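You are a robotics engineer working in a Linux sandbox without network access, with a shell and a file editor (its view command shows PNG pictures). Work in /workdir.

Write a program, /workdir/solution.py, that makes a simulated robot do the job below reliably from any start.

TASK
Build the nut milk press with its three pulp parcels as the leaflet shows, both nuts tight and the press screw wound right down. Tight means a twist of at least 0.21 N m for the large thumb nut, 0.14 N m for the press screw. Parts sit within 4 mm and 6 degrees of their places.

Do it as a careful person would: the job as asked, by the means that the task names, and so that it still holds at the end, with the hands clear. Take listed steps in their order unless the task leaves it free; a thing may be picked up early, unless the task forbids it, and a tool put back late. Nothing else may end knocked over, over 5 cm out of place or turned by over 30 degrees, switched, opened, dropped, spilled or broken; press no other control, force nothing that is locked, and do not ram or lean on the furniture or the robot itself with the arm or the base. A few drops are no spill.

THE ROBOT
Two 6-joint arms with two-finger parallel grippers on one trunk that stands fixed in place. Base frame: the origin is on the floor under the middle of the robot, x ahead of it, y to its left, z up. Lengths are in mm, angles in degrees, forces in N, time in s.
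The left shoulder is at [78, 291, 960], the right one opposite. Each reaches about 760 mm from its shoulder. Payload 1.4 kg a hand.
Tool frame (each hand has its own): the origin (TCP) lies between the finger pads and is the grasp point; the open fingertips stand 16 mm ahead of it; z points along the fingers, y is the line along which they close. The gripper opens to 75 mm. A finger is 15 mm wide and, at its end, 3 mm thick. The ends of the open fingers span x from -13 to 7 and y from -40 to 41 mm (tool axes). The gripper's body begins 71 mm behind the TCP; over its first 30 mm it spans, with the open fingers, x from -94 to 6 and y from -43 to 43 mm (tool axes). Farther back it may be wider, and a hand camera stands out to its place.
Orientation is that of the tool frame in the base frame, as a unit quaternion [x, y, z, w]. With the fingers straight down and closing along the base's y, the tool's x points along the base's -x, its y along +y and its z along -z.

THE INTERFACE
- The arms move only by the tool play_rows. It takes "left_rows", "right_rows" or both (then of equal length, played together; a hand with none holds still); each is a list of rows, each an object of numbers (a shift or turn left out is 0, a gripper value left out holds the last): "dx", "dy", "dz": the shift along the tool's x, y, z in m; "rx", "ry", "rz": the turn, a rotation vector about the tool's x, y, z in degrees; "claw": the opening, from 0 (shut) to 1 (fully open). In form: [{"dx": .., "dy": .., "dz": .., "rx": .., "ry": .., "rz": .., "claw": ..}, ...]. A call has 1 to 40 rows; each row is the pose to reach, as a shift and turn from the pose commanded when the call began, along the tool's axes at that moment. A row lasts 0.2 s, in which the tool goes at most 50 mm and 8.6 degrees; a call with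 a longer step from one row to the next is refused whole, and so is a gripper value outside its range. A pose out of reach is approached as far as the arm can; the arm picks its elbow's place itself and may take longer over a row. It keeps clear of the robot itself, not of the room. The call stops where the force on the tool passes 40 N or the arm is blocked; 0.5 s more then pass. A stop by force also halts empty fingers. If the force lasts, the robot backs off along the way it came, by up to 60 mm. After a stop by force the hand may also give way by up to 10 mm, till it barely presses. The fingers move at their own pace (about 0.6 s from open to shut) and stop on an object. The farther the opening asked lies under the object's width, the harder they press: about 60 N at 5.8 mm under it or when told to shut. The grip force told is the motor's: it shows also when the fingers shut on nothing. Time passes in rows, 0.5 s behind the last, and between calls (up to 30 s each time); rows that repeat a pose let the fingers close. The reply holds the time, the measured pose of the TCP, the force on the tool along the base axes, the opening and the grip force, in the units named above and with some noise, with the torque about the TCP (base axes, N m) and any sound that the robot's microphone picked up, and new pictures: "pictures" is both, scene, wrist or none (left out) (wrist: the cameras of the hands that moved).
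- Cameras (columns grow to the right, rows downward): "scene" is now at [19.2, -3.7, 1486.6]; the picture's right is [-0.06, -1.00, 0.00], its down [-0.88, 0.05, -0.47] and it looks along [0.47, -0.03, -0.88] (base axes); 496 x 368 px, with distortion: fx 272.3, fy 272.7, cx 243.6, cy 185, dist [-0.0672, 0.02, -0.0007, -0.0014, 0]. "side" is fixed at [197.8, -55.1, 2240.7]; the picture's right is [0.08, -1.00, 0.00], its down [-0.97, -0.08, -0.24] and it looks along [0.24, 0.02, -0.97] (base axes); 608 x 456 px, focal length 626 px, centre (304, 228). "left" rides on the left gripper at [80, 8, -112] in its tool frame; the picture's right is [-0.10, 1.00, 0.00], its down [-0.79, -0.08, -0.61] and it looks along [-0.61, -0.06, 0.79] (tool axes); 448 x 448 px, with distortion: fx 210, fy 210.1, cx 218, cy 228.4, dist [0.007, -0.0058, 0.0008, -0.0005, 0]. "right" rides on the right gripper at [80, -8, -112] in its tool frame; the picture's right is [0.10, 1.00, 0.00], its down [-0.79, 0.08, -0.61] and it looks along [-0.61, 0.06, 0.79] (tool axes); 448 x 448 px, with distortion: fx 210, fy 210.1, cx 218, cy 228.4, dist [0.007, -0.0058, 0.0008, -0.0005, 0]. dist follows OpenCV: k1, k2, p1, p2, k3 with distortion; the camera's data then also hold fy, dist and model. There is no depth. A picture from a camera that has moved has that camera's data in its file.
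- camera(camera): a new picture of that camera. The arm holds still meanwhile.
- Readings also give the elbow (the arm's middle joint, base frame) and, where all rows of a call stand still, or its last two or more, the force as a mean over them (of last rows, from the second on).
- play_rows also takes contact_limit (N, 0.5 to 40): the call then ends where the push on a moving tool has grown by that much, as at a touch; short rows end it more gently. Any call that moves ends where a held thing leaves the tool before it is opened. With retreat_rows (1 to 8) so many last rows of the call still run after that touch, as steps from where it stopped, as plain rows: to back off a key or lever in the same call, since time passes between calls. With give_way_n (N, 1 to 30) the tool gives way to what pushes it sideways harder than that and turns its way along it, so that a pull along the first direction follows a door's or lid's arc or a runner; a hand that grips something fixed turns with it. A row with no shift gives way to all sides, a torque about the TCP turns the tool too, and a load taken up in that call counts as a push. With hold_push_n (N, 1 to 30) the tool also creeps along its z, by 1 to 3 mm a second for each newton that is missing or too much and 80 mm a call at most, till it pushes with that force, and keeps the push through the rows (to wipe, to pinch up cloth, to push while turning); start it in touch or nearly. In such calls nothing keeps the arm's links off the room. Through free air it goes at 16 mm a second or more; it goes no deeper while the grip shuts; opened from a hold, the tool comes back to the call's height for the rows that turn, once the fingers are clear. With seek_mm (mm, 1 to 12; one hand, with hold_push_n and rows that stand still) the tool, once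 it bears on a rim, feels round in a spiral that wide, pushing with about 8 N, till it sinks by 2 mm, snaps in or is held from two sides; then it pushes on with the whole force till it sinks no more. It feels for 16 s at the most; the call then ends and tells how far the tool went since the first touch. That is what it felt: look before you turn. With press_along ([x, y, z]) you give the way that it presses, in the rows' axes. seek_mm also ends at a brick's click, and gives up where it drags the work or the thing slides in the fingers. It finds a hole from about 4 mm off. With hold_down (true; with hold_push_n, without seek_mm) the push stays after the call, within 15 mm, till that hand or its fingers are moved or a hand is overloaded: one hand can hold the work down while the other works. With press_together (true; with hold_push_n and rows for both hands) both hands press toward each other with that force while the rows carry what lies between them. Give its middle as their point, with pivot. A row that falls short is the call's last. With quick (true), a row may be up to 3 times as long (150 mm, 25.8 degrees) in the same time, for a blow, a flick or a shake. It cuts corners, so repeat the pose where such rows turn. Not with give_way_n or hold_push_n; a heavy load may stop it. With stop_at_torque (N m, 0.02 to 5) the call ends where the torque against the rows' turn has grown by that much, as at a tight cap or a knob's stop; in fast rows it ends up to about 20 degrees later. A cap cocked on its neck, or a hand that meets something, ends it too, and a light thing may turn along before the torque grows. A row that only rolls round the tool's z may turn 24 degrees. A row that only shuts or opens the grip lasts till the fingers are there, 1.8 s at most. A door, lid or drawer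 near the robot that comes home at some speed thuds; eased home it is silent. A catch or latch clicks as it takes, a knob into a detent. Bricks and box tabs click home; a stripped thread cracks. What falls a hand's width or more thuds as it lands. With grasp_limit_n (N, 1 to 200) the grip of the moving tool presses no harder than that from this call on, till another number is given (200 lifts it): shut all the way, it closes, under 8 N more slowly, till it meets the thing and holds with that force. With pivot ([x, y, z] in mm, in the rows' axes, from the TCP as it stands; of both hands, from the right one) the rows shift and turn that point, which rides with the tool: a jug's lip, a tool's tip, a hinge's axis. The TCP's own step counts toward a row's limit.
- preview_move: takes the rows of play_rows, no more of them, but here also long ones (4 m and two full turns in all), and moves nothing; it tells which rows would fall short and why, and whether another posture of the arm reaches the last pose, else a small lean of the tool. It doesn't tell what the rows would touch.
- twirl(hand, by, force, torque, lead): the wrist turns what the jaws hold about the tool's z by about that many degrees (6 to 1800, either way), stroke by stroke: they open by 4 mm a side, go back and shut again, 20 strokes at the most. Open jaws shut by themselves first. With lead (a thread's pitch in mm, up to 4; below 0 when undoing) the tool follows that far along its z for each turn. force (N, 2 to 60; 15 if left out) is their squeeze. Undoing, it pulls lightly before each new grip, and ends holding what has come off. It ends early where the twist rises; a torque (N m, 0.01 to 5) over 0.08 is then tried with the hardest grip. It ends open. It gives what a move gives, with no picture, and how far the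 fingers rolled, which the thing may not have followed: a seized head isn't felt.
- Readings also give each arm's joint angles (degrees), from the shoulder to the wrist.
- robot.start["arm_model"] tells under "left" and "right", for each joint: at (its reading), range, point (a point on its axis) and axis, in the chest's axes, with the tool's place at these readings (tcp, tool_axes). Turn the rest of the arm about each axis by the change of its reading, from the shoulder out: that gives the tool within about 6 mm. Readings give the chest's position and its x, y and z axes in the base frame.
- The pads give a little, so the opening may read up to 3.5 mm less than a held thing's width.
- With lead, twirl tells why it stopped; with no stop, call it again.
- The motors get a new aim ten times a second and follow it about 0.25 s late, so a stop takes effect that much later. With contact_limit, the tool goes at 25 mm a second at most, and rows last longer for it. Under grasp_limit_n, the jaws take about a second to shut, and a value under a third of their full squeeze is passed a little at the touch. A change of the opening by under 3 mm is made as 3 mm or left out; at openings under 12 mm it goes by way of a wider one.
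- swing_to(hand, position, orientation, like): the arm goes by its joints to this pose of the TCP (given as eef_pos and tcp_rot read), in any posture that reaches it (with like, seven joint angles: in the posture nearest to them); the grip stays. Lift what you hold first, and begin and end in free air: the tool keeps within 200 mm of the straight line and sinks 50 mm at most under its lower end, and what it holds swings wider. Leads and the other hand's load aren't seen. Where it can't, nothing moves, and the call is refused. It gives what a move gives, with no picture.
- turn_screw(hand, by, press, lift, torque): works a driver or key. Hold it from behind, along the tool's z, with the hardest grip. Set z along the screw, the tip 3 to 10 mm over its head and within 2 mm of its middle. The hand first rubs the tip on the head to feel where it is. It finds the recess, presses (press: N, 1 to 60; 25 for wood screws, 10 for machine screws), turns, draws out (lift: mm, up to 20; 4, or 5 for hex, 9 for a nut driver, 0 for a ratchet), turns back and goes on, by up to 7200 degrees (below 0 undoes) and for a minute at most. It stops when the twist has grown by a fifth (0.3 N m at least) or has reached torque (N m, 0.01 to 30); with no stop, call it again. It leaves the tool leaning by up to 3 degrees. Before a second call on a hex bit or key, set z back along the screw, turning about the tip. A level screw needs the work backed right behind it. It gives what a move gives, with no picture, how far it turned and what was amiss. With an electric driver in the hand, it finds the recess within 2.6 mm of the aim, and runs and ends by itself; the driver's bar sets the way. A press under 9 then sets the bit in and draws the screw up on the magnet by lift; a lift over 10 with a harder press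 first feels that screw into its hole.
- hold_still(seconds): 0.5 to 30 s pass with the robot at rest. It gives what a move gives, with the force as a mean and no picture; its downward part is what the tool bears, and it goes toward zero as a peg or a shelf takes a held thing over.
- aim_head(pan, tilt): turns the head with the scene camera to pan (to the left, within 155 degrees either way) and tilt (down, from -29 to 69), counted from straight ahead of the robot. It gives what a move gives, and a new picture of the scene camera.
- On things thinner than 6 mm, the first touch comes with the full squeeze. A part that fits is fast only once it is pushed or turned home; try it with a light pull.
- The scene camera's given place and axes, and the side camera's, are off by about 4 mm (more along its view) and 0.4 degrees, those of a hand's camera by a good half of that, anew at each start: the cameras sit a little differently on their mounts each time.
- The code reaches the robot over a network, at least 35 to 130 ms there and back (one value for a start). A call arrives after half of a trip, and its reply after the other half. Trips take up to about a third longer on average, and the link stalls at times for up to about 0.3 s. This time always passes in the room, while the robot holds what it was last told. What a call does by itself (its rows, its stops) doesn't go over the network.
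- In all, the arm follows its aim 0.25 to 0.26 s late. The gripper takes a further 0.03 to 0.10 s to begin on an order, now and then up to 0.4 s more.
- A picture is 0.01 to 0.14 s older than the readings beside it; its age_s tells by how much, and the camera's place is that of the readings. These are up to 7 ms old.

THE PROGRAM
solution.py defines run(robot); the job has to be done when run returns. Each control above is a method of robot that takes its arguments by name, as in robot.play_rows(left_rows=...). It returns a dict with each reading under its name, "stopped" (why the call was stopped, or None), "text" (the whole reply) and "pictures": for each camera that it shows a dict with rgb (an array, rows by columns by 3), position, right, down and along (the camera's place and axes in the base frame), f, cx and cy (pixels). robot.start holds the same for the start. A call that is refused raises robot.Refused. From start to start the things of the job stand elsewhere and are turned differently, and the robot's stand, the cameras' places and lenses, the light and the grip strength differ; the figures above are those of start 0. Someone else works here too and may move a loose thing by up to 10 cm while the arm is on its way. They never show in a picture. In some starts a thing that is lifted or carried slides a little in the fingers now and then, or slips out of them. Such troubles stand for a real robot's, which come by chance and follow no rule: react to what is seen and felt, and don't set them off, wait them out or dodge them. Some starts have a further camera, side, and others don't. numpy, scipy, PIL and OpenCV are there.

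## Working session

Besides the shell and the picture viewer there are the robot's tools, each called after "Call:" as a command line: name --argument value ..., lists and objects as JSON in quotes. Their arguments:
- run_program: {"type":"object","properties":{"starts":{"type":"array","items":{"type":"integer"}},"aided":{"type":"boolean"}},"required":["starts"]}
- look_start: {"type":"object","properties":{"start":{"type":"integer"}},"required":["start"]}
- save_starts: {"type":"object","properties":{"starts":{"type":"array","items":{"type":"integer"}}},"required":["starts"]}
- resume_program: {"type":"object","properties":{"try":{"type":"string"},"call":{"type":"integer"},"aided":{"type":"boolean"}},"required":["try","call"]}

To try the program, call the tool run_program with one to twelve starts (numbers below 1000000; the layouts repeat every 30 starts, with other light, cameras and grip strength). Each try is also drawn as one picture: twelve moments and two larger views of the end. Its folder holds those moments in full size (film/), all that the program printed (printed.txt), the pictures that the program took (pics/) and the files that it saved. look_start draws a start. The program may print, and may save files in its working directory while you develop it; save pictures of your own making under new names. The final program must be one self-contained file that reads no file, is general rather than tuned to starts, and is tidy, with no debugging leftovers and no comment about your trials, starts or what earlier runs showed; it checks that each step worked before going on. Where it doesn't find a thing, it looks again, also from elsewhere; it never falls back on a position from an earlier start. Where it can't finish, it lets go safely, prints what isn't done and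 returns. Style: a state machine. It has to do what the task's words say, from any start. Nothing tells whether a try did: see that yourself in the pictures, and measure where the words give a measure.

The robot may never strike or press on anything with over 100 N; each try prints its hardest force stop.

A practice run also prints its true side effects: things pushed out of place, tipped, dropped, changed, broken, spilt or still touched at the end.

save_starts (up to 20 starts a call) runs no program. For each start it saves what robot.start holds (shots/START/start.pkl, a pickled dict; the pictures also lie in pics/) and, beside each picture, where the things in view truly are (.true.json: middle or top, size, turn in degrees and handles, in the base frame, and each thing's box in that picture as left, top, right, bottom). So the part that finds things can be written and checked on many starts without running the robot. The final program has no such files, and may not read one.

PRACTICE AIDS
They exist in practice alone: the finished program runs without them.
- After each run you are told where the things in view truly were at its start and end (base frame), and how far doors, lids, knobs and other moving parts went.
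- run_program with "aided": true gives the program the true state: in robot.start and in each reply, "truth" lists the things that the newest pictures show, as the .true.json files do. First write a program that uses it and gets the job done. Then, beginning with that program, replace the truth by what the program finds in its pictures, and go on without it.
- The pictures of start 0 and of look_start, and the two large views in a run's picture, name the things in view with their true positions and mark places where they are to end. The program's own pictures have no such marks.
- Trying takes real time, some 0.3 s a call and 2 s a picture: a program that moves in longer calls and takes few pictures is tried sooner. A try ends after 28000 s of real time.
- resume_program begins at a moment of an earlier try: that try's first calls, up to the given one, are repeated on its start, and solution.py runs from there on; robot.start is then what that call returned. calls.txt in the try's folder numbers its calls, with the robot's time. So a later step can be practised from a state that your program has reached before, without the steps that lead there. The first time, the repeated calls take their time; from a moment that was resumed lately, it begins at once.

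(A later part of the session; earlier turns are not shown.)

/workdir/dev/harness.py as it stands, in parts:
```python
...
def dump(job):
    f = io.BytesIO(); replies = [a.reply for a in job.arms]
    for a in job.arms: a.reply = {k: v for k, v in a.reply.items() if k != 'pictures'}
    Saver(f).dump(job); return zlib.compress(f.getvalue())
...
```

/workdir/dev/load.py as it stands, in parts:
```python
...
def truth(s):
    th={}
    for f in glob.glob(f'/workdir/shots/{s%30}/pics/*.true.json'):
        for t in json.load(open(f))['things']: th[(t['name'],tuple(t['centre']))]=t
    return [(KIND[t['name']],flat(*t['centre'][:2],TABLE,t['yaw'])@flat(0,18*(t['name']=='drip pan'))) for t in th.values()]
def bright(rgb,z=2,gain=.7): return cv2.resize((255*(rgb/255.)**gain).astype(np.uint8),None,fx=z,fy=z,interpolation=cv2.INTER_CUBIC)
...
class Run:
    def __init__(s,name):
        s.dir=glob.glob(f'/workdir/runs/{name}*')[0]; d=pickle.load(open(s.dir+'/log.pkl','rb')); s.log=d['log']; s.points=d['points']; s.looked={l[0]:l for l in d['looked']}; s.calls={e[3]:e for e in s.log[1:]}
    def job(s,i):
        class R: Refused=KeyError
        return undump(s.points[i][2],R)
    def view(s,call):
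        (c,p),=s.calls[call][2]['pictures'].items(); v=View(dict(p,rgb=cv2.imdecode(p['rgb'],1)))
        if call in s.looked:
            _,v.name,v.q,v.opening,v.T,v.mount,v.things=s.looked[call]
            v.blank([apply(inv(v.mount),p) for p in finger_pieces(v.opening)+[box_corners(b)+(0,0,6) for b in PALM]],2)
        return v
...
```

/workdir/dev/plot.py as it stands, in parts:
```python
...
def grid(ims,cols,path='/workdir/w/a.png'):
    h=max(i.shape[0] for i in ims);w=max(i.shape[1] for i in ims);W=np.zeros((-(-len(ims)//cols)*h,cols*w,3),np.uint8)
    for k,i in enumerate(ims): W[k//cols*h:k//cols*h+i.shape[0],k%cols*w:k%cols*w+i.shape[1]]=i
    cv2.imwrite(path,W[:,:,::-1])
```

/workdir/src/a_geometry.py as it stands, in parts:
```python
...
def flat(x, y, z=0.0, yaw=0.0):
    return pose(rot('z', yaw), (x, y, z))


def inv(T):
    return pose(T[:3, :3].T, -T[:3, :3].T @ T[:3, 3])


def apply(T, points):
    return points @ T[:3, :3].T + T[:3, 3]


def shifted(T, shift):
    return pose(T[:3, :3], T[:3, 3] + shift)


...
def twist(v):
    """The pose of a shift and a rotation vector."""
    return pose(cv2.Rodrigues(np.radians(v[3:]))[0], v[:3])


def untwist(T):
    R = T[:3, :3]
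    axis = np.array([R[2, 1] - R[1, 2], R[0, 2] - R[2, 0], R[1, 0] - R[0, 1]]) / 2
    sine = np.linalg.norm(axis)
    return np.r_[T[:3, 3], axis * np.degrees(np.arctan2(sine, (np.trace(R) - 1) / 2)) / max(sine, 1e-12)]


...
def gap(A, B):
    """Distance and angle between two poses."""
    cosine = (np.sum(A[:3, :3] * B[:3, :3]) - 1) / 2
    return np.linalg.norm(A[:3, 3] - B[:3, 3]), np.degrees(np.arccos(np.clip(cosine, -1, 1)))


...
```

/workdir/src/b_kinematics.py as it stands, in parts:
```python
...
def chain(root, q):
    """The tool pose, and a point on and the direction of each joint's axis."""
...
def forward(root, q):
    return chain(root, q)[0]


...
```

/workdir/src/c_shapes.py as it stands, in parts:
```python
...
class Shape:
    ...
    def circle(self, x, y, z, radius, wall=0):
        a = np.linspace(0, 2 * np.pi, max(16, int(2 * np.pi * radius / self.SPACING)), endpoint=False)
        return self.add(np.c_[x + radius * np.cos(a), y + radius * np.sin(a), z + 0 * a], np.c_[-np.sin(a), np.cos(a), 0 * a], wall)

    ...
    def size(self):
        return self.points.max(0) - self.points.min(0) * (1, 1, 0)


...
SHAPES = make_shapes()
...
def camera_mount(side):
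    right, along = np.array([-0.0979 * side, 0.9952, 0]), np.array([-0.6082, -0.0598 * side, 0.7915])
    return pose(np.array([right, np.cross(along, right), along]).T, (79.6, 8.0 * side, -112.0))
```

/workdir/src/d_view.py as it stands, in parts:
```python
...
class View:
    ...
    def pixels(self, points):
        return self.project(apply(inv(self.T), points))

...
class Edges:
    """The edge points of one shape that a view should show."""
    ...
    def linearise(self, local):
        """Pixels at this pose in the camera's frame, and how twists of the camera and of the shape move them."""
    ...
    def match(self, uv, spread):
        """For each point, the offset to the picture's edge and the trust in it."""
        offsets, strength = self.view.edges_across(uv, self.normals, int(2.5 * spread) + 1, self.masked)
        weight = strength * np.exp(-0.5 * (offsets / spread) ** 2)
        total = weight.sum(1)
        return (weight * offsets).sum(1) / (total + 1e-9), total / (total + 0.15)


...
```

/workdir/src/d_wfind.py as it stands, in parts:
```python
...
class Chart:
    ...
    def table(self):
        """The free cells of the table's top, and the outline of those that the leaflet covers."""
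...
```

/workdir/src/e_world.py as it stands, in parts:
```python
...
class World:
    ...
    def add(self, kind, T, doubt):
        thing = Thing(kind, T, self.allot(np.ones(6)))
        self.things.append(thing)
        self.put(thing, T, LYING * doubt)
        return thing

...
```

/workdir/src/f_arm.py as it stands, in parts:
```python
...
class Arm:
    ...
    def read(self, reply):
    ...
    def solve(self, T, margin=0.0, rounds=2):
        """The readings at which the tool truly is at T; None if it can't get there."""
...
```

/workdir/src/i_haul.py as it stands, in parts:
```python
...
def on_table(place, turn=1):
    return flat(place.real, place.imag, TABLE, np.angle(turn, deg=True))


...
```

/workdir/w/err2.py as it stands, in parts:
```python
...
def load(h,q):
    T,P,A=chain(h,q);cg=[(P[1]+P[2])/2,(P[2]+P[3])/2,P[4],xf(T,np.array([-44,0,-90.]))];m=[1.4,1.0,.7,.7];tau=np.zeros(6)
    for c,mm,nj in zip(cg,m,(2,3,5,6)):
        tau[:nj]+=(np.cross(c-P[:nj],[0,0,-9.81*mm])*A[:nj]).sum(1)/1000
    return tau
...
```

Call:
run_program --starts '[2,39,46]'

```text
start 2: the program ran to its end; ended at 284 s after 217 calls; force stops 0; side effects: none; picture: runs/016_start2/film.png
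truly, at the start (base frame, mm): press base middle [437.0, 300.0, 846.0], turned -99.0 degrees; catch cup middle [256.0, 125.0, 758.0], turned 0.0 degrees; brass sieve middle [227.0, 7.0, 752.0], turned -123.0 degrees; drip pan middle [538.0, 78.0, 748.0], turned -90.0 degrees; short drain rack middle [706.0, 18.0, 745.0], turned 17.0 degrees; pulp parcel middle [362.0, 115.0, 748.0], turned 13.0 degrees; long press rack middle [381.0, 622.0, 744.0], turned 93.0 degrees; pulp parcel middle [385.0, 32.0, 748.0], turned 2.0 degrees; long press rack middle [463.0, 566.0, 744.0], turned -89.0 degrees; pulp parcel middle [326.0, -162.0, 748.0], turned -92.0 degrees; pressing board middle [566.0, 580.0, 748.0], turned 86.0 degrees; red thrust block middle [192.0, 518.0, 748.0], turned -39.0 degrees; green cross bar middle [281.0, 640.0, 747.0], turned 95.0 degrees; steel collar middle [455.0, -86.0, 744.0], turned 77.0 degrees; steel collar middle [394.0, -63.0, 744.0], turned 132.0 degrees; large thumb nut middle [299.0, -14.0, 747.0], turned -95.0 degrees
truly, at the end (base frame, mm): press base middle [437.0, 300.0, 846.0], turned -99.0 degrees; catch cup middle [237.0, 69.0, 758.0], turned -3.0 degrees; brass sieve middle [227.0, 7.0, 752.0], turned -123.0 degrees; drip pan middle [538.0, 78.0, 748.0], turned -90.0 degrees; short drain rack middle [706.0, 18.0, 745.0], turned 17.0 degrees; pulp parcel middle [362.0, 115.0, 748.0], turned 13.0 degrees; long press rack middle [381.0, 622.0, 744.0], turned 93.0 degrees; pulp parcel middle [385.0, 32.0, 748.0], turned 2.0 degrees; long press rack middle [463.0, 566.0, 744.0], turned -89.0 degrees; pulp parcel middle [326.0, -162.0, 748.0], turned -92.0 degrees; pressing board middle [566.0, 580.0, 748.0], turned 86.0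 degrees; red thrust block middle [192.0, 518.0, 748.0], turned -39.0 degrees; green cross bar middle [281.0, 640.0, 747.0], turned 95.0 degrees; steel collar middle [455.0, -86.0, 744.0], turned 77.0 degrees; steel collar middle [394.0, -63.0, 744.0], turned 132.0 degrees; large thumb nut middle [299.0, -14.0, 747.0], turned -95.0 degrees
   missing []
[ 4.5  1.5  0.8 -0.1 -1.1  0.1  0.2  0.8  0.  -0.5  0.2 -0.2  0.   0.  -0.   0.7  0.8  0.   0.3  0.4 -1.4  0.3 -0.3 -0.1  0.7 -0.8  0.3  0.1  0.1 -0. ]

start 39: the program ran to its end; ended at 267 s after 217 calls; force stops 0; side effects: none; picture: runs/016_start39/film.png
truly, at the start (base frame, mm): press base middle [510.0, 203.0, 846.0], turned -92.0 degrees; catch cup middle [356.0, 170.0, 758.0], turned -90.0 degrees; brass sieve middle [361.0, -253.0, 752.0], turned 117.0 degrees; drip pan middle [659.0, -44.0, 748.0], turned -69.0 degrees; short drain rack middle [671.0, -201.0, 745.0], turned 173.0 degrees; pulp parcel middle [401.0, 21.0, 748.0], turned 11.0 degrees; long press rack middle [277.0, 257.0, 744.0], turned 95.0 degrees; pulp parcel middle [413.0, -88.0, 748.0], turned 10.0 degrees; long press rack middle [513.0, 465.0, 744.0], turned -90.0 degrees; pulp parcel middle [493.0, -202.0, 748.0], turned -89.0 degrees; pressing board middle [598.0, 460.0, 748.0], turned -90.0 degrees; red thrust block middle [341.0, 104.0, 748.0], turned -10.0 degrees; green cross bar middle [372.0, 561.0, 747.0], turned 134.0 degrees; steel collar middle [427.0, -174.0, 744.0], turned 143.0 degrees; steel collar middle [381.0, -178.0, 744.0], turned -88.0 degrees; large thumb nut middle [312.0, -25.0, 747.0], turned -22.0 degrees
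truly, at the end (base frame, mm): press base middle [510.0, 203.0, 846.0], turned -92.0 degrees; catch cup middle [356.0, 170.0, 758.0], turned -90.0 degrees; brass sieve middle [361.0, -253.0, 752.0], turned 117.0 degrees; drip pan middle [659.0, -44.0, 748.0], turned -69.0 degrees; short drain rack middle [671.0, -201.0, 745.0], turned 173.0 degrees; pulp parcel middle [401.0, 21.0, 748.0], turned 11.0 degrees; long press rack middle [277.0, 257.0, 744.0], turned 95.0 degrees; pulp parcel middle [413.0, -88.0, 748.0], turned 10.0 degrees; long press rack middle [513.0, 465.0, 744.0], turned -90.0 degrees; pulp parcel middle [493.0, -202.0, 748.0], turned -89.0 degrees; pressing board middle [598.0, 460.0, 748.0], turned -90.0 degrees; red thrust block middle [341.0, 104.0, 748.0], turned -10.0 degrees; green cross bar middle [372.0, 561.0, 747.0], turned 134.0 degrees; steel collar middle [427.0, -174.0, 744.0], turned 143.0 degrees; steel collar middle [381.0, -178.0, 744.0], turned -88.0 degrees; large thumb nut middle [312.0, -25.0, 747.0], turned -22.0 degrees
   missing ['holder']
[-9.6 -1.2  0.3 -0.3 -0.6 -0.  -0.1 -0.1  0.2 -3.1  1.6  4.4  0.   0.  -0.   0.6  0.6  0.   0.5  0.2 -1.5 -0.  -0.   0.2  0.1 -0.7  0.1 -0.  -0.3 -0.1]

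start 46: the program ran to its end; ended at 263 s after 217 calls; force stops 0; side effects: none; picture: runs/016_start46/film.png
truly, at the start (base frame, mm): press base middle [502.0, 147.0, 846.0], turned -81.0 degrees; catch cup middle [225.0, 426.0, 758.0], turned 33.0 degrees; brass sieve middle [239.0, 100.0, 752.0], turned 106.0 degrees; drip pan middle [540.0, -84.0, 748.0], turned 5.0 degrees; short drain rack middle [664.0, -196.0, 745.0], turned 86.0 degrees; pulp parcel middle [314.0, -22.0, 748.0], turned 26.0 degrees; long press rack middle [382.0, 410.0, 744.0], turned -92.0 degrees; pulp parcel middle [391.0, -167.0, 748.0], turned 0.0 degrees; long press rack middle [487.0, 445.0, 744.0], turned 102.0 degrees; pulp parcel middle [332.0, -296.0, 748.0], turned -10.0 degrees; pressing board middle [599.0, 514.0, 748.0], turned -98.0 degrees; red thrust block middle [233.0, 221.0, 748.0], turned -31.0 degrees; green cross bar middle [298.0, 429.0, 747.0], turned -90.0 degrees; steel collar middle [335.0, 99.0, 744.0], turned -69.0 degrees; steel collar middle [234.0, -208.0, 744.0], turned -158.0 degrees; large thumb nut middle [261.0, -108.0, 747.0], turned -108.0 degrees
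truly, at the end (base frame, mm): press base middle [502.0, 147.0, 846.0], turned -81.0 degrees; catch cup middle [225.0, 426.0, 758.0], turned 33.0 degrees; brass sieve middle [239.0, 100.0, 752.0], turned 106.0 degrees; drip pan middle [540.0, -84.0, 748.0], turned 5.0 degrees; short drain rack middle [664.0, -196.0, 745.0], turned 86.0 degrees; pulp parcel middle [314.0, -22.0, 748.0], turned 26.0 degrees; long press rack middle [382.0, 410.0, 744.0], turned -92.0 degrees; pulp parcel middle [391.0, -167.0, 748.0], turned 0.0 degrees; long press rack middle [487.0, 445.0, 744.0], turned 102.0 degrees; pulp parcel middle [332.0, -296.0, 748.0], turned -10.0 degrees; pressing board middle [599.0, 514.0, 748.0], turned -98.0 degrees; red thrust block middle [233.0, 221.0, 748.0], turned -31.0 degrees; green cross bar middle [298.0, 429.0, 747.0], turned -90.0 degrees; steel collar middle [335.0, 99.0, 744.0], turned -69.0 degrees; steel collar middle [234.0, -208.0, 744.0], turned -158.0 degrees; large thumb nut middle [261.0, -108.0, 747.0], turned -108.0 degrees
   missing ['holder']
[-9.9  9.2  1.2 -0.2 -0.5 -0.3 -0.6  0.6 -0.6 -1.8  0.7 -2.8  0.   0.  -0.   0.7  0.7  0.   0.9  0.2 -2.1 -0.1 -0.2 -0.2  1.1 -0.2  0.3 -0.  -0.1  0.2]
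```

```bash
cd /workdir; cat > dev/ba.py <<'E'
exec(open('/workdir/dev/load.py').read())
def bundle(views,things,rounds=3,spreads=(1.5,1.0,0.8),kinds=None):
    """things: list of [kind,T]; free cameras, things on the table."""
    nv,nt=len(views),len(things)
    for spread in spreads:
        items=[(SHAPES[k],T) for k,T in things]
        E=[[(j,e) for j,(k,T) in enumerate(things) if (kinds is None or k in kinds) for e in [Edges(v,SHAPES[k],T,items)] if len(e)>15] for v in views]
        for _ in range(rounds):
            H=np.eye(6*nv+3*nt)*1e-3; g=np.zeros(len(H))
            for i,v in enumerate(views):
                v.H=np.zeros((6,6)); v.tr=[]
                for j,e in E[i]:
                    uv,mc,mt=e.linearise(inv(v.T)@things[j][1]); o,t=e.match(uv,spread); v.tr+=list(t)
                    w=t*np.clip((t.mean()-.4)/.2,0,1)*min(1,60/len(e))/((0.4/e.scale)**2+(0.25*e.scale)**2+.1)
                    M=np.c_[mc,mt[:,[0,1,5]]*(1,1,bool(SHAPES[things[j][0]].period))]; ix=np.r_[6*i:6*i+6,6*nv+3*j:6*nv+3*j+3]
                    H[np.ix_(ix,ix)]+=M.T@(M*w[:,None]); g[ix]+=M.T@(w*o); v.H+=mc.T@(mc*w[:,None])
            d=np.linalg.solve(H+np.eye(len(H))*.05,g)
            for i,v in enumerate(views): v.T=v.T@twist(d[6*i:6*i+6])
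            for j,th in enumerate(things): x,y,a=d[6*nv+3*j:][:3]; th[1]=th[1]@flat(x,y,0,a)
if __name__=='__main__':
  for name in sys.argv[1:]:
    r=Run(name); J=r.job(-1); st=int(name.split('start')[1])
    views=[r.view(c) for c in r.looked if r.looked[c][1]=='left']; calls=[c for c in r.looked if r.looked[c][1]=='left']
    things=[[t.kind,t.T] for t in J.world.known]; bundle(views,things,kinds=('base','rack','board','bar','short rack','pan','block','nut','collar'))
    P,Q=[],[]
    for k,T in truth(st):
        U=min((U for kk,U in things if kk==k),key=lambda U:gap(U,T)[0])
        if k in ('base','rack','board','bar','block','short rack'): P.append(complex(*U[:2,3])); Q.append(complex(*T[:2,3]))
    P,Q=np.array(P),np.array(Q); a=np.vdot(P-P.mean(),Q-Q.mean())/np.vdot(P-P.mean(),P-P.mean()); u=a/abs(a); b=Q.mean()-u*P.mean()
    print(name,'scale',abs(a),'turn',np.angle(a,deg=True),b,'res',np.abs(u*P+b-Q)); G=on_table(b,u); G[2,3]=0
    print('quality',np.array([np.mean(v.tr) for v in views]))
    way=[]
    for c in calls:
        qs=[np.array(r.calls[k][2]['left_joint angles'])[[0,1,3,4,5,6]] for k in range(max(1,c-8),c) if 'left_joint angles' in r.calls[k][2]]
        way.append(qs)
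    pickle.dump(dict(cams=[(v.q,G@v.T,v.H,np.mean(v.tr)) for v in views],mount=J.left.mount,things=[(k,G@T) for k,T in things],calls=calls,way=way),open(f'/workdir/w/ba_{st}.pkl','wb'))
E
export OMP_NUM_THREADS=1 OPENBLAS_NUM_THREADS=1; (python dev/ba.py 016_start2 016_start39 & python dev/ba.py 016_start46; wait)
```

```text
016_start46 scale 0.9943151169374652 turn 0.5054448795366888 (1.815081016237741-6.18954042693872j) res [0.43 3.7  1.33 0.82 1.29 0.92 0.75]
quality [0.84 0.84 0.84 0.82 0.82 0.82 0.8  0.79 0.8  0.8  0.84 0.82 0.8  0.81 0.8  0.81 0.81 0.83 0.8  0.83 0.84 0.84 0.84 0.83 0.84 0.84 0.83 0.82 0.82 0.82 0.79 0.84 0.84 0.83 0.85 0.83 0.79 0.82 0.82
 0.84 0.81 0.82 0.82 0.83 0.82 0.83 0.84 0.82 0.8  0.82 0.81 0.82 0.84 0.85 0.81 0.82 0.8  0.81 0.83 0.84 0.83 0.82 0.84 0.83 0.83 0.84 0.84 0.84 0.84 0.83 0.83 0.83 0.8  0.82 0.82 0.81]
016_start2 scale 0.9970711870102411 turn -0.22500528158828154 (-7.383066432462613-1.9625520548983673j) res [0.21 2.07 0.67 0.2  0.52 0.75 0.5 ]
quality [0.79 0.8  0.77 0.78 0.78 0.8  0.81 0.81 0.79 0.81 0.82 0.82 0.79 0.78 0.8  0.76 0.77 0.74 0.82 0.8  0.81 0.8  0.81 0.8  0.8  0.81 0.81 0.8  0.74 0.8  0.75 0.77 0.78 0.8  0.8  0.79 0.8  0.81 0.8
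 0.8  0.81 0.81 0.8  0.75 0.75 0.8  0.79 0.78 0.78 0.79 0.84 0.8  0.78 0.8  0.82 0.82 0.83 0.84 0.77 0.79 0.79 0.81 0.79 0.81 0.79 0.77 0.8  0.81 0.79 0.79 0.79 0.79 0.77 0.79 0.79 0.8 ]
016_start39 scale 0.994830089376266 turn -0.5290975880667498 (-6.667398548407448+0.6434443813483313j) res [0.31 3.51 1.1  0.94 0.92 1.44 1.03]
quality [0.85 0.83 0.83 0.84 0.83 0.85 0.84 0.83 0.85 0.83 0.83 0.83 0.83 0.83 0.84 0.84 0.83 0.84 0.83 0.83 0.83 0.84 0.85 0.83 0.83 0.84 0.84 0.83 0.83 0.84 0.84 0.82 0.8  0.76 0.81 0.83 0.84 0.83 0.85
 0.82 0.82 0.84 0.83 0.85 0.83 0.82 0.82 0.82 0.83 0.81 0.81 0.83 0.82 0.8  0.81 0.85 0.85 0.83 0.85 0.82 0.82 0.82 0.85 0.84 0.82 0.85 0.82 0.81 0.82 0.79 0.85 0.84 0.84 0.83 0.83 0.84]
```

```bash
cd /workdir; cat > w/err3.py <<'E'
exec(open('/workdir/dev/load.py').read())
root=np.array([60,300,960.])
def loads(q):
    T, points, axes = chain(root, q)
    centres = np.array([(points[1] + points[2]) / 2, (points[2] + points[3]) / 2, points[4], apply(T, np.array([-44, 0, -90.0]))])
    weights = np.array([0.0137, 0.0098, 0.0069, 0.0069]) * (np.arange(6)[:, None] < (2, 3, 5, 6))
    levers = weights @ centres - weights.sum(1)[:, None] * points
    return levers[:, 0] * axes[:, 1] - levers[:, 1] * axes[:, 0]
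def model(q,e,mount,way):
    l=loads(q); r=np.radians(q)
    b=q+e[6:12]+e[12:18]*l+e[24:30]*np.sin(r)+e[30:36]*np.cos(r)+e[36:42]*np.sin(2*r)+e[42:48]*np.cos(2*r)+e[48:54]*way+e[54:60]*np.tanh(l/0.05)+e[60:66]*r
    return shifted(twist(e[:6])@forward(np.zeros(3),b)@twist(e[18:24]),root*(1,1,1))@mount@twist(e[66:72])
base=np.r_[8,8,3,.4,.4,.7,1,1.5,1.5,2.5,2.5,2.5,.01,.12,.15,.8,.8,.3,1.5,1.5,1.5,.6,.6,.6,np.full(48,1e-4)]
def var(**k):
    p=base.copy()
    for n,(a,b,s) in k.items(): p[a:b]=s
    return p
V=dict(base=base,h1=var(a=(24,36,1.)),h2=var(a=(36,48,1.)),way=var(a=(48,54,.5)),back=var(a=(54,60,.5)),gain=var(a=(60,66,1)),cam=var(a=(66,72,2)),all=var(a=(24,72,.7)))
for st in (2,39,46):
    D=pickle.load(open(f'/workdir/w/ba_{st}.pkl','rb')); cams=D['cams']; k=0.995
    ways=[]
    for qs in D['way']:
        d=np.diff([np.array([-r[0],r[1],r[2],r[3],r[4]-90,-r[5]]) for r in qs],axis=0); w=np.zeros(6)
        for row in d: w=np.where(np.abs(row)>.35,np.sign(row),w)
        ways.append(w)
    for name,prior in V.items():
        e=np.zeros(72)
        for it in range(3):
            H=np.diag(1/prior**2); g=-e/prior**2; R=[]
            for (q,T,Hc,_),w in zip(cams,ways):
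                T=T.copy(); T[:3,3]=(T[:3,3]-(420,300,740))*k+(420,300,740)
                C=model(q,e,D['mount'],w); r=untwist(inv(C)@T); Ci=inv(C); use=np.nonzero(prior>1e-3)[0]
                Jm=np.zeros((6,72)); Jm[:,use]=np.array([untwist(Ci@model(q,e+.01*np.eye(72)[i],D['mount'],w))*100 for i in use]).T
                W=np.linalg.inv(np.linalg.inv(Hc)+np.diag([.5,.5,.5,.12,.12,.12])**2); H+=Jm.T@W@Jm; g+=Jm.T@W@r; R.append(untwist(D['mount']@twist(r)@inv(D['mount'])))
            e=e+np.linalg.solve(H,g)
        print(st,name.ljust(5),'rms tool',np.std(R,0),'max',np.abs(R).max(0),e[24:][prior[24:]>1e-3] if name not in('base','all') else '')
        if name=='base': print('     ',e[:24])
E
python w/err3.py
```

```text
2 base  rms tool [1.06 1.54 0.95 0.47 0.3  0.23] max [3.48 9.47 4.   2.94 1.01 1.05] 
      [-0.17  0.36 -0.3  -0.19 -0.99 -0.04 -0.08  0.39  0.58 -0.45  0.13 -0.16  0.    0.06 -0.11  0.76  0.71  0.    0.17  0.36 -2.08  0.28 -0.31 -0.05]
2 h1    rms tool [1.05 1.54 0.95 0.46 0.3  0.22] max [3.46 9.51 3.93 2.87 1.   0.96] [-0.02 -0.44  0.22  1.05 -0.12  0.02  0.08 -0.63 -0.08  0.65 -0.42 -0.09]
2 h2    rms tool [1.04 1.55 0.95 0.46 0.3  0.22] max [3.42 9.55 3.9  2.87 1.   0.98] [-0.   -0.21 -0.04  0.37 -0.11  0.02  0.03 -0.13 -0.06 -0.17 -0.12 -0.03]
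2 way   rms tool [1.02 1.51 0.92 0.46 0.3  0.21] max [3.71 9.46 3.77 2.94 1.09 1.15] [-0.08 -0.03 -0.01 -0.04 -0.04 -0.03]
2 back  rms tool [1.06 1.53 0.95 0.47 0.3  0.23] max [3.45 9.51 3.99 2.93 1.02 1.05] [0.   0.04 0.05 0.08 0.02 0.  ]
2 gain  rms tool [1.06 1.53 0.95 0.47 0.3  0.22] max [3.47 9.47 3.99 2.93 1.03 1.02] [ 0.    0.11  0.    0.17 -0.05  0.02]
2 cam   rms tool [1.06 1.54 0.95 0.47 0.3  0.23] max [3.48 9.47 3.99 2.94 1.01 1.05] [ 0.13  0.21 -1.17 -0.35 -0.   -0.34]
2 all   rms tool [1.   1.52 0.92 0.45 0.3  0.2 ] max [3.76 9.59 3.67 2.86 1.05 1.05] 
39 base  rms tool [0.67 0.66 0.58 0.16 0.19 0.14] max [2.26 1.77 2.04 0.46 0.58 0.36] 
      [-12.49  -1.81  -0.04  -0.48  -0.73  -0.17  -0.34  -0.01   0.44  -3.32   1.65   4.43   0.     0.05  -0.04   0.67   0.8    0.     0.27   0.45  -2.27  -0.    -0.06   0.2 ]
39 h1    rms tool [0.66 0.66 0.58 0.16 0.18 0.13] max [2.26 1.94 2.04 0.47 0.53 0.32] [ 0.04 -0.71  0.12  0.15 -0.24 -0.02 -0.17 -0.73 -0.07  0.08  0.37 -0.08]
39 h2    rms tool [0.66 0.65 0.57 0.16 0.18 0.13] max [2.23 1.88 2.02 0.47 0.53 0.31] [ 0.01 -0.48 -0.06  0.04 -0.19  0.02 -0.05 -0.14 -0.03 -0.03  0.13 -0.06]
39 way   rms tool [0.61 0.66 0.55 0.16 0.18 0.11] max [1.86 1.86 1.98 0.45 0.6  0.25] [-0.06 -0.01 -0.   -0.06 -0.02 -0.04]
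39 back  rms tool [0.66 0.64 0.58 0.16 0.19 0.14] max [2.24 1.68 2.07 0.43 0.56 0.36] [ 0.   -0.    0.04  0.06  0.04  0.  ]
39 gain  rms tool [0.68 0.66 0.58 0.16 0.18 0.13] max [2.29 1.77 2.03 0.46 0.54 0.33] [-0.02 -0.22  0.02 -0.01 -0.21 -0.03]
39 cam   rms tool [0.67 0.66 0.58 0.16 0.19 0.14] max [2.24 1.77 2.04 0.46 0.57 0.36] [ 0.88  0.52 -1.33 -0.15 -0.25  0.56]
39 all   rms tool [0.56 0.61 0.55 0.15 0.17 0.1 ] max [1.81 1.79 2.05 0.43 0.61 0.26] 
46 base  rms tool [0.59 0.61 0.63 0.2  0.18 0.13] max [1.74 1.58 1.74 0.59 0.51 0.35] 
      [-9.53  4.68 -0.17 -0.29 -0.5  -0.16 -0.33  0.69 -0.68 -1.86  0.63 -2.82  0.    0.03 -0.01  0.54  0.57  0.    1.11 -0.07 -3.55 -0.16 -0.27 -0.15]
46 h1    rms tool [0.59 0.57 0.58 0.17 0.17 0.11] max [1.76 1.44 1.65 0.5  0.53 0.35] [-0.09  0.25 -0.24  0.87 -0.2  -0.    0.05 -0.04  0.04  0.27 -0.58  0.21]
46 h2    rms tool [0.58 0.56 0.59 0.17 0.17 0.12] max [1.76 1.43 1.63 0.49 0.51 0.35] [-0.05  0.14  0.09  0.27 -0.13 -0.01  0.   -0.09  0.07 -0.18 -0.15  0.1 ]
46 way   rms tool [0.54 0.63 0.63 0.19 0.17 0.12] max [1.47 1.76 1.85 0.55 0.54 0.32] [-0.05 -0.02 -0.01 -0.03 -0.04 -0.03]
46 back  rms tool [0.63 0.62 0.61 0.19 0.17 0.13] max [1.86 1.5  1.67 0.55 0.53 0.37] [ 0.    0.06 -0.07  0.11  0.04  0.  ]
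46 gain  rms tool [0.59 0.6  0.6  0.18 0.17 0.12] max [1.71 1.53 1.67 0.55 0.56 0.33] [-0.09  0.24  0.1   0.55 -0.03 -0.01]
46 cam   rms tool [0.59 0.61 0.63 0.2  0.18 0.13] max [1.74 1.58 1.74 0.58 0.51 0.35] [-0.63  0.39 -2.27 -0.29  0.25 -0.21]
46 all   rms tool [0.55 0.58 0.56 0.16 0.15 0.11] max [1.65 1.45 1.55 0.46 0.43 0.3 ] 
```

```bash
cd /workdir; cat > w/t.py <<'E'
exec(open('/workdir/dev/load.py').read())
S={1:[],-1:[]}; seen=set()
for d in sorted(glob.glob('runs/01[2-6]*'))[::-1]:
    st=d.split('start')[1]
    if st in seen: continue
    try: L=pickle.load(open(d+'/log.pkl','rb'))['looked']
    except Exception as e: continue
    seen.add(st)
    for n,side in (('left',1),('right',-1)):
        m=[l[5] for l in L if l[1]==n]
        if m: S[side].append(untwist(inv(camera_mount(side))@m[-1]))
for s in S: print(len(S[s]),np.mean(S[s],0),np.std(S[s],0))
best={}
for name in ('016_start2','016_start39','016_start46','015_start33','015_start2'):
    r=Run(name)
    for c,l in r.looked.items():
        v=None
        for kind,T,q,held,fit in l[6]:
            p=apply(inv(l[4]),apply(T,np.array([0,0,SHAPES[kind].size[2]/2])))
            if p[2]>40 and abs(p[0]/p[2])<.7 and -.8<p[1]/p[2]<-.1 and (q or 0)>.55: best.setdefault(kind,[]).append((np.linalg.norm(p),name,c,T))
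ims=[];runs={}
for kind in ('cup','sieve','nut','collar','screw','holder','block','parcel','pan','short rack'):
    for d,name,c,T in sorted(best[kind],key=lambda e:e[0])[:2]:
        r=runs.setdefault(name,None) or Run(name); runs[name]=r; v=r.view(c); uv=v.pixels(apply(T,SHAPES[kind].points)); m=(uv.min(0)+uv.max(0))/2; h=np.ptp(uv,axis=0).max()*.6; z=380/2/h
        A=np.array([[z,0,190-m[0]*z],[0,z,190-m[1]*z]]); im=cv2.warpAffine(bright(v.rgb,1),A,(380,380),flags=cv2.INTER_CUBIC)
        e=Edges(v,SHAPES[kind],T,[(SHAPES[kind],T)])
        for p in v.pixels(apply(T,e.points)): cv2.circle(im,tuple(np.int32((A@np.r_[p,1])*16)),20,(0,255,255),-1,cv2.LINE_AA,4)
        cv2.putText(im,f'{kind} {d:.0f}',(4,16),0,.6,(255,255,0),2); ims.append(im)
grid(ims,5)
E
python w/t.py
```

```text
5 [ 0.65  0.53  1.51 -0.08  0.02  0.02] [0.37 0.89 4.67 0.02 0.01 0.06]
5 [ 0.91 -1.59  0.09 -0.04  0.01 -0.01] [1.   1.96 1.94 0.01 0.02 0.01]
```

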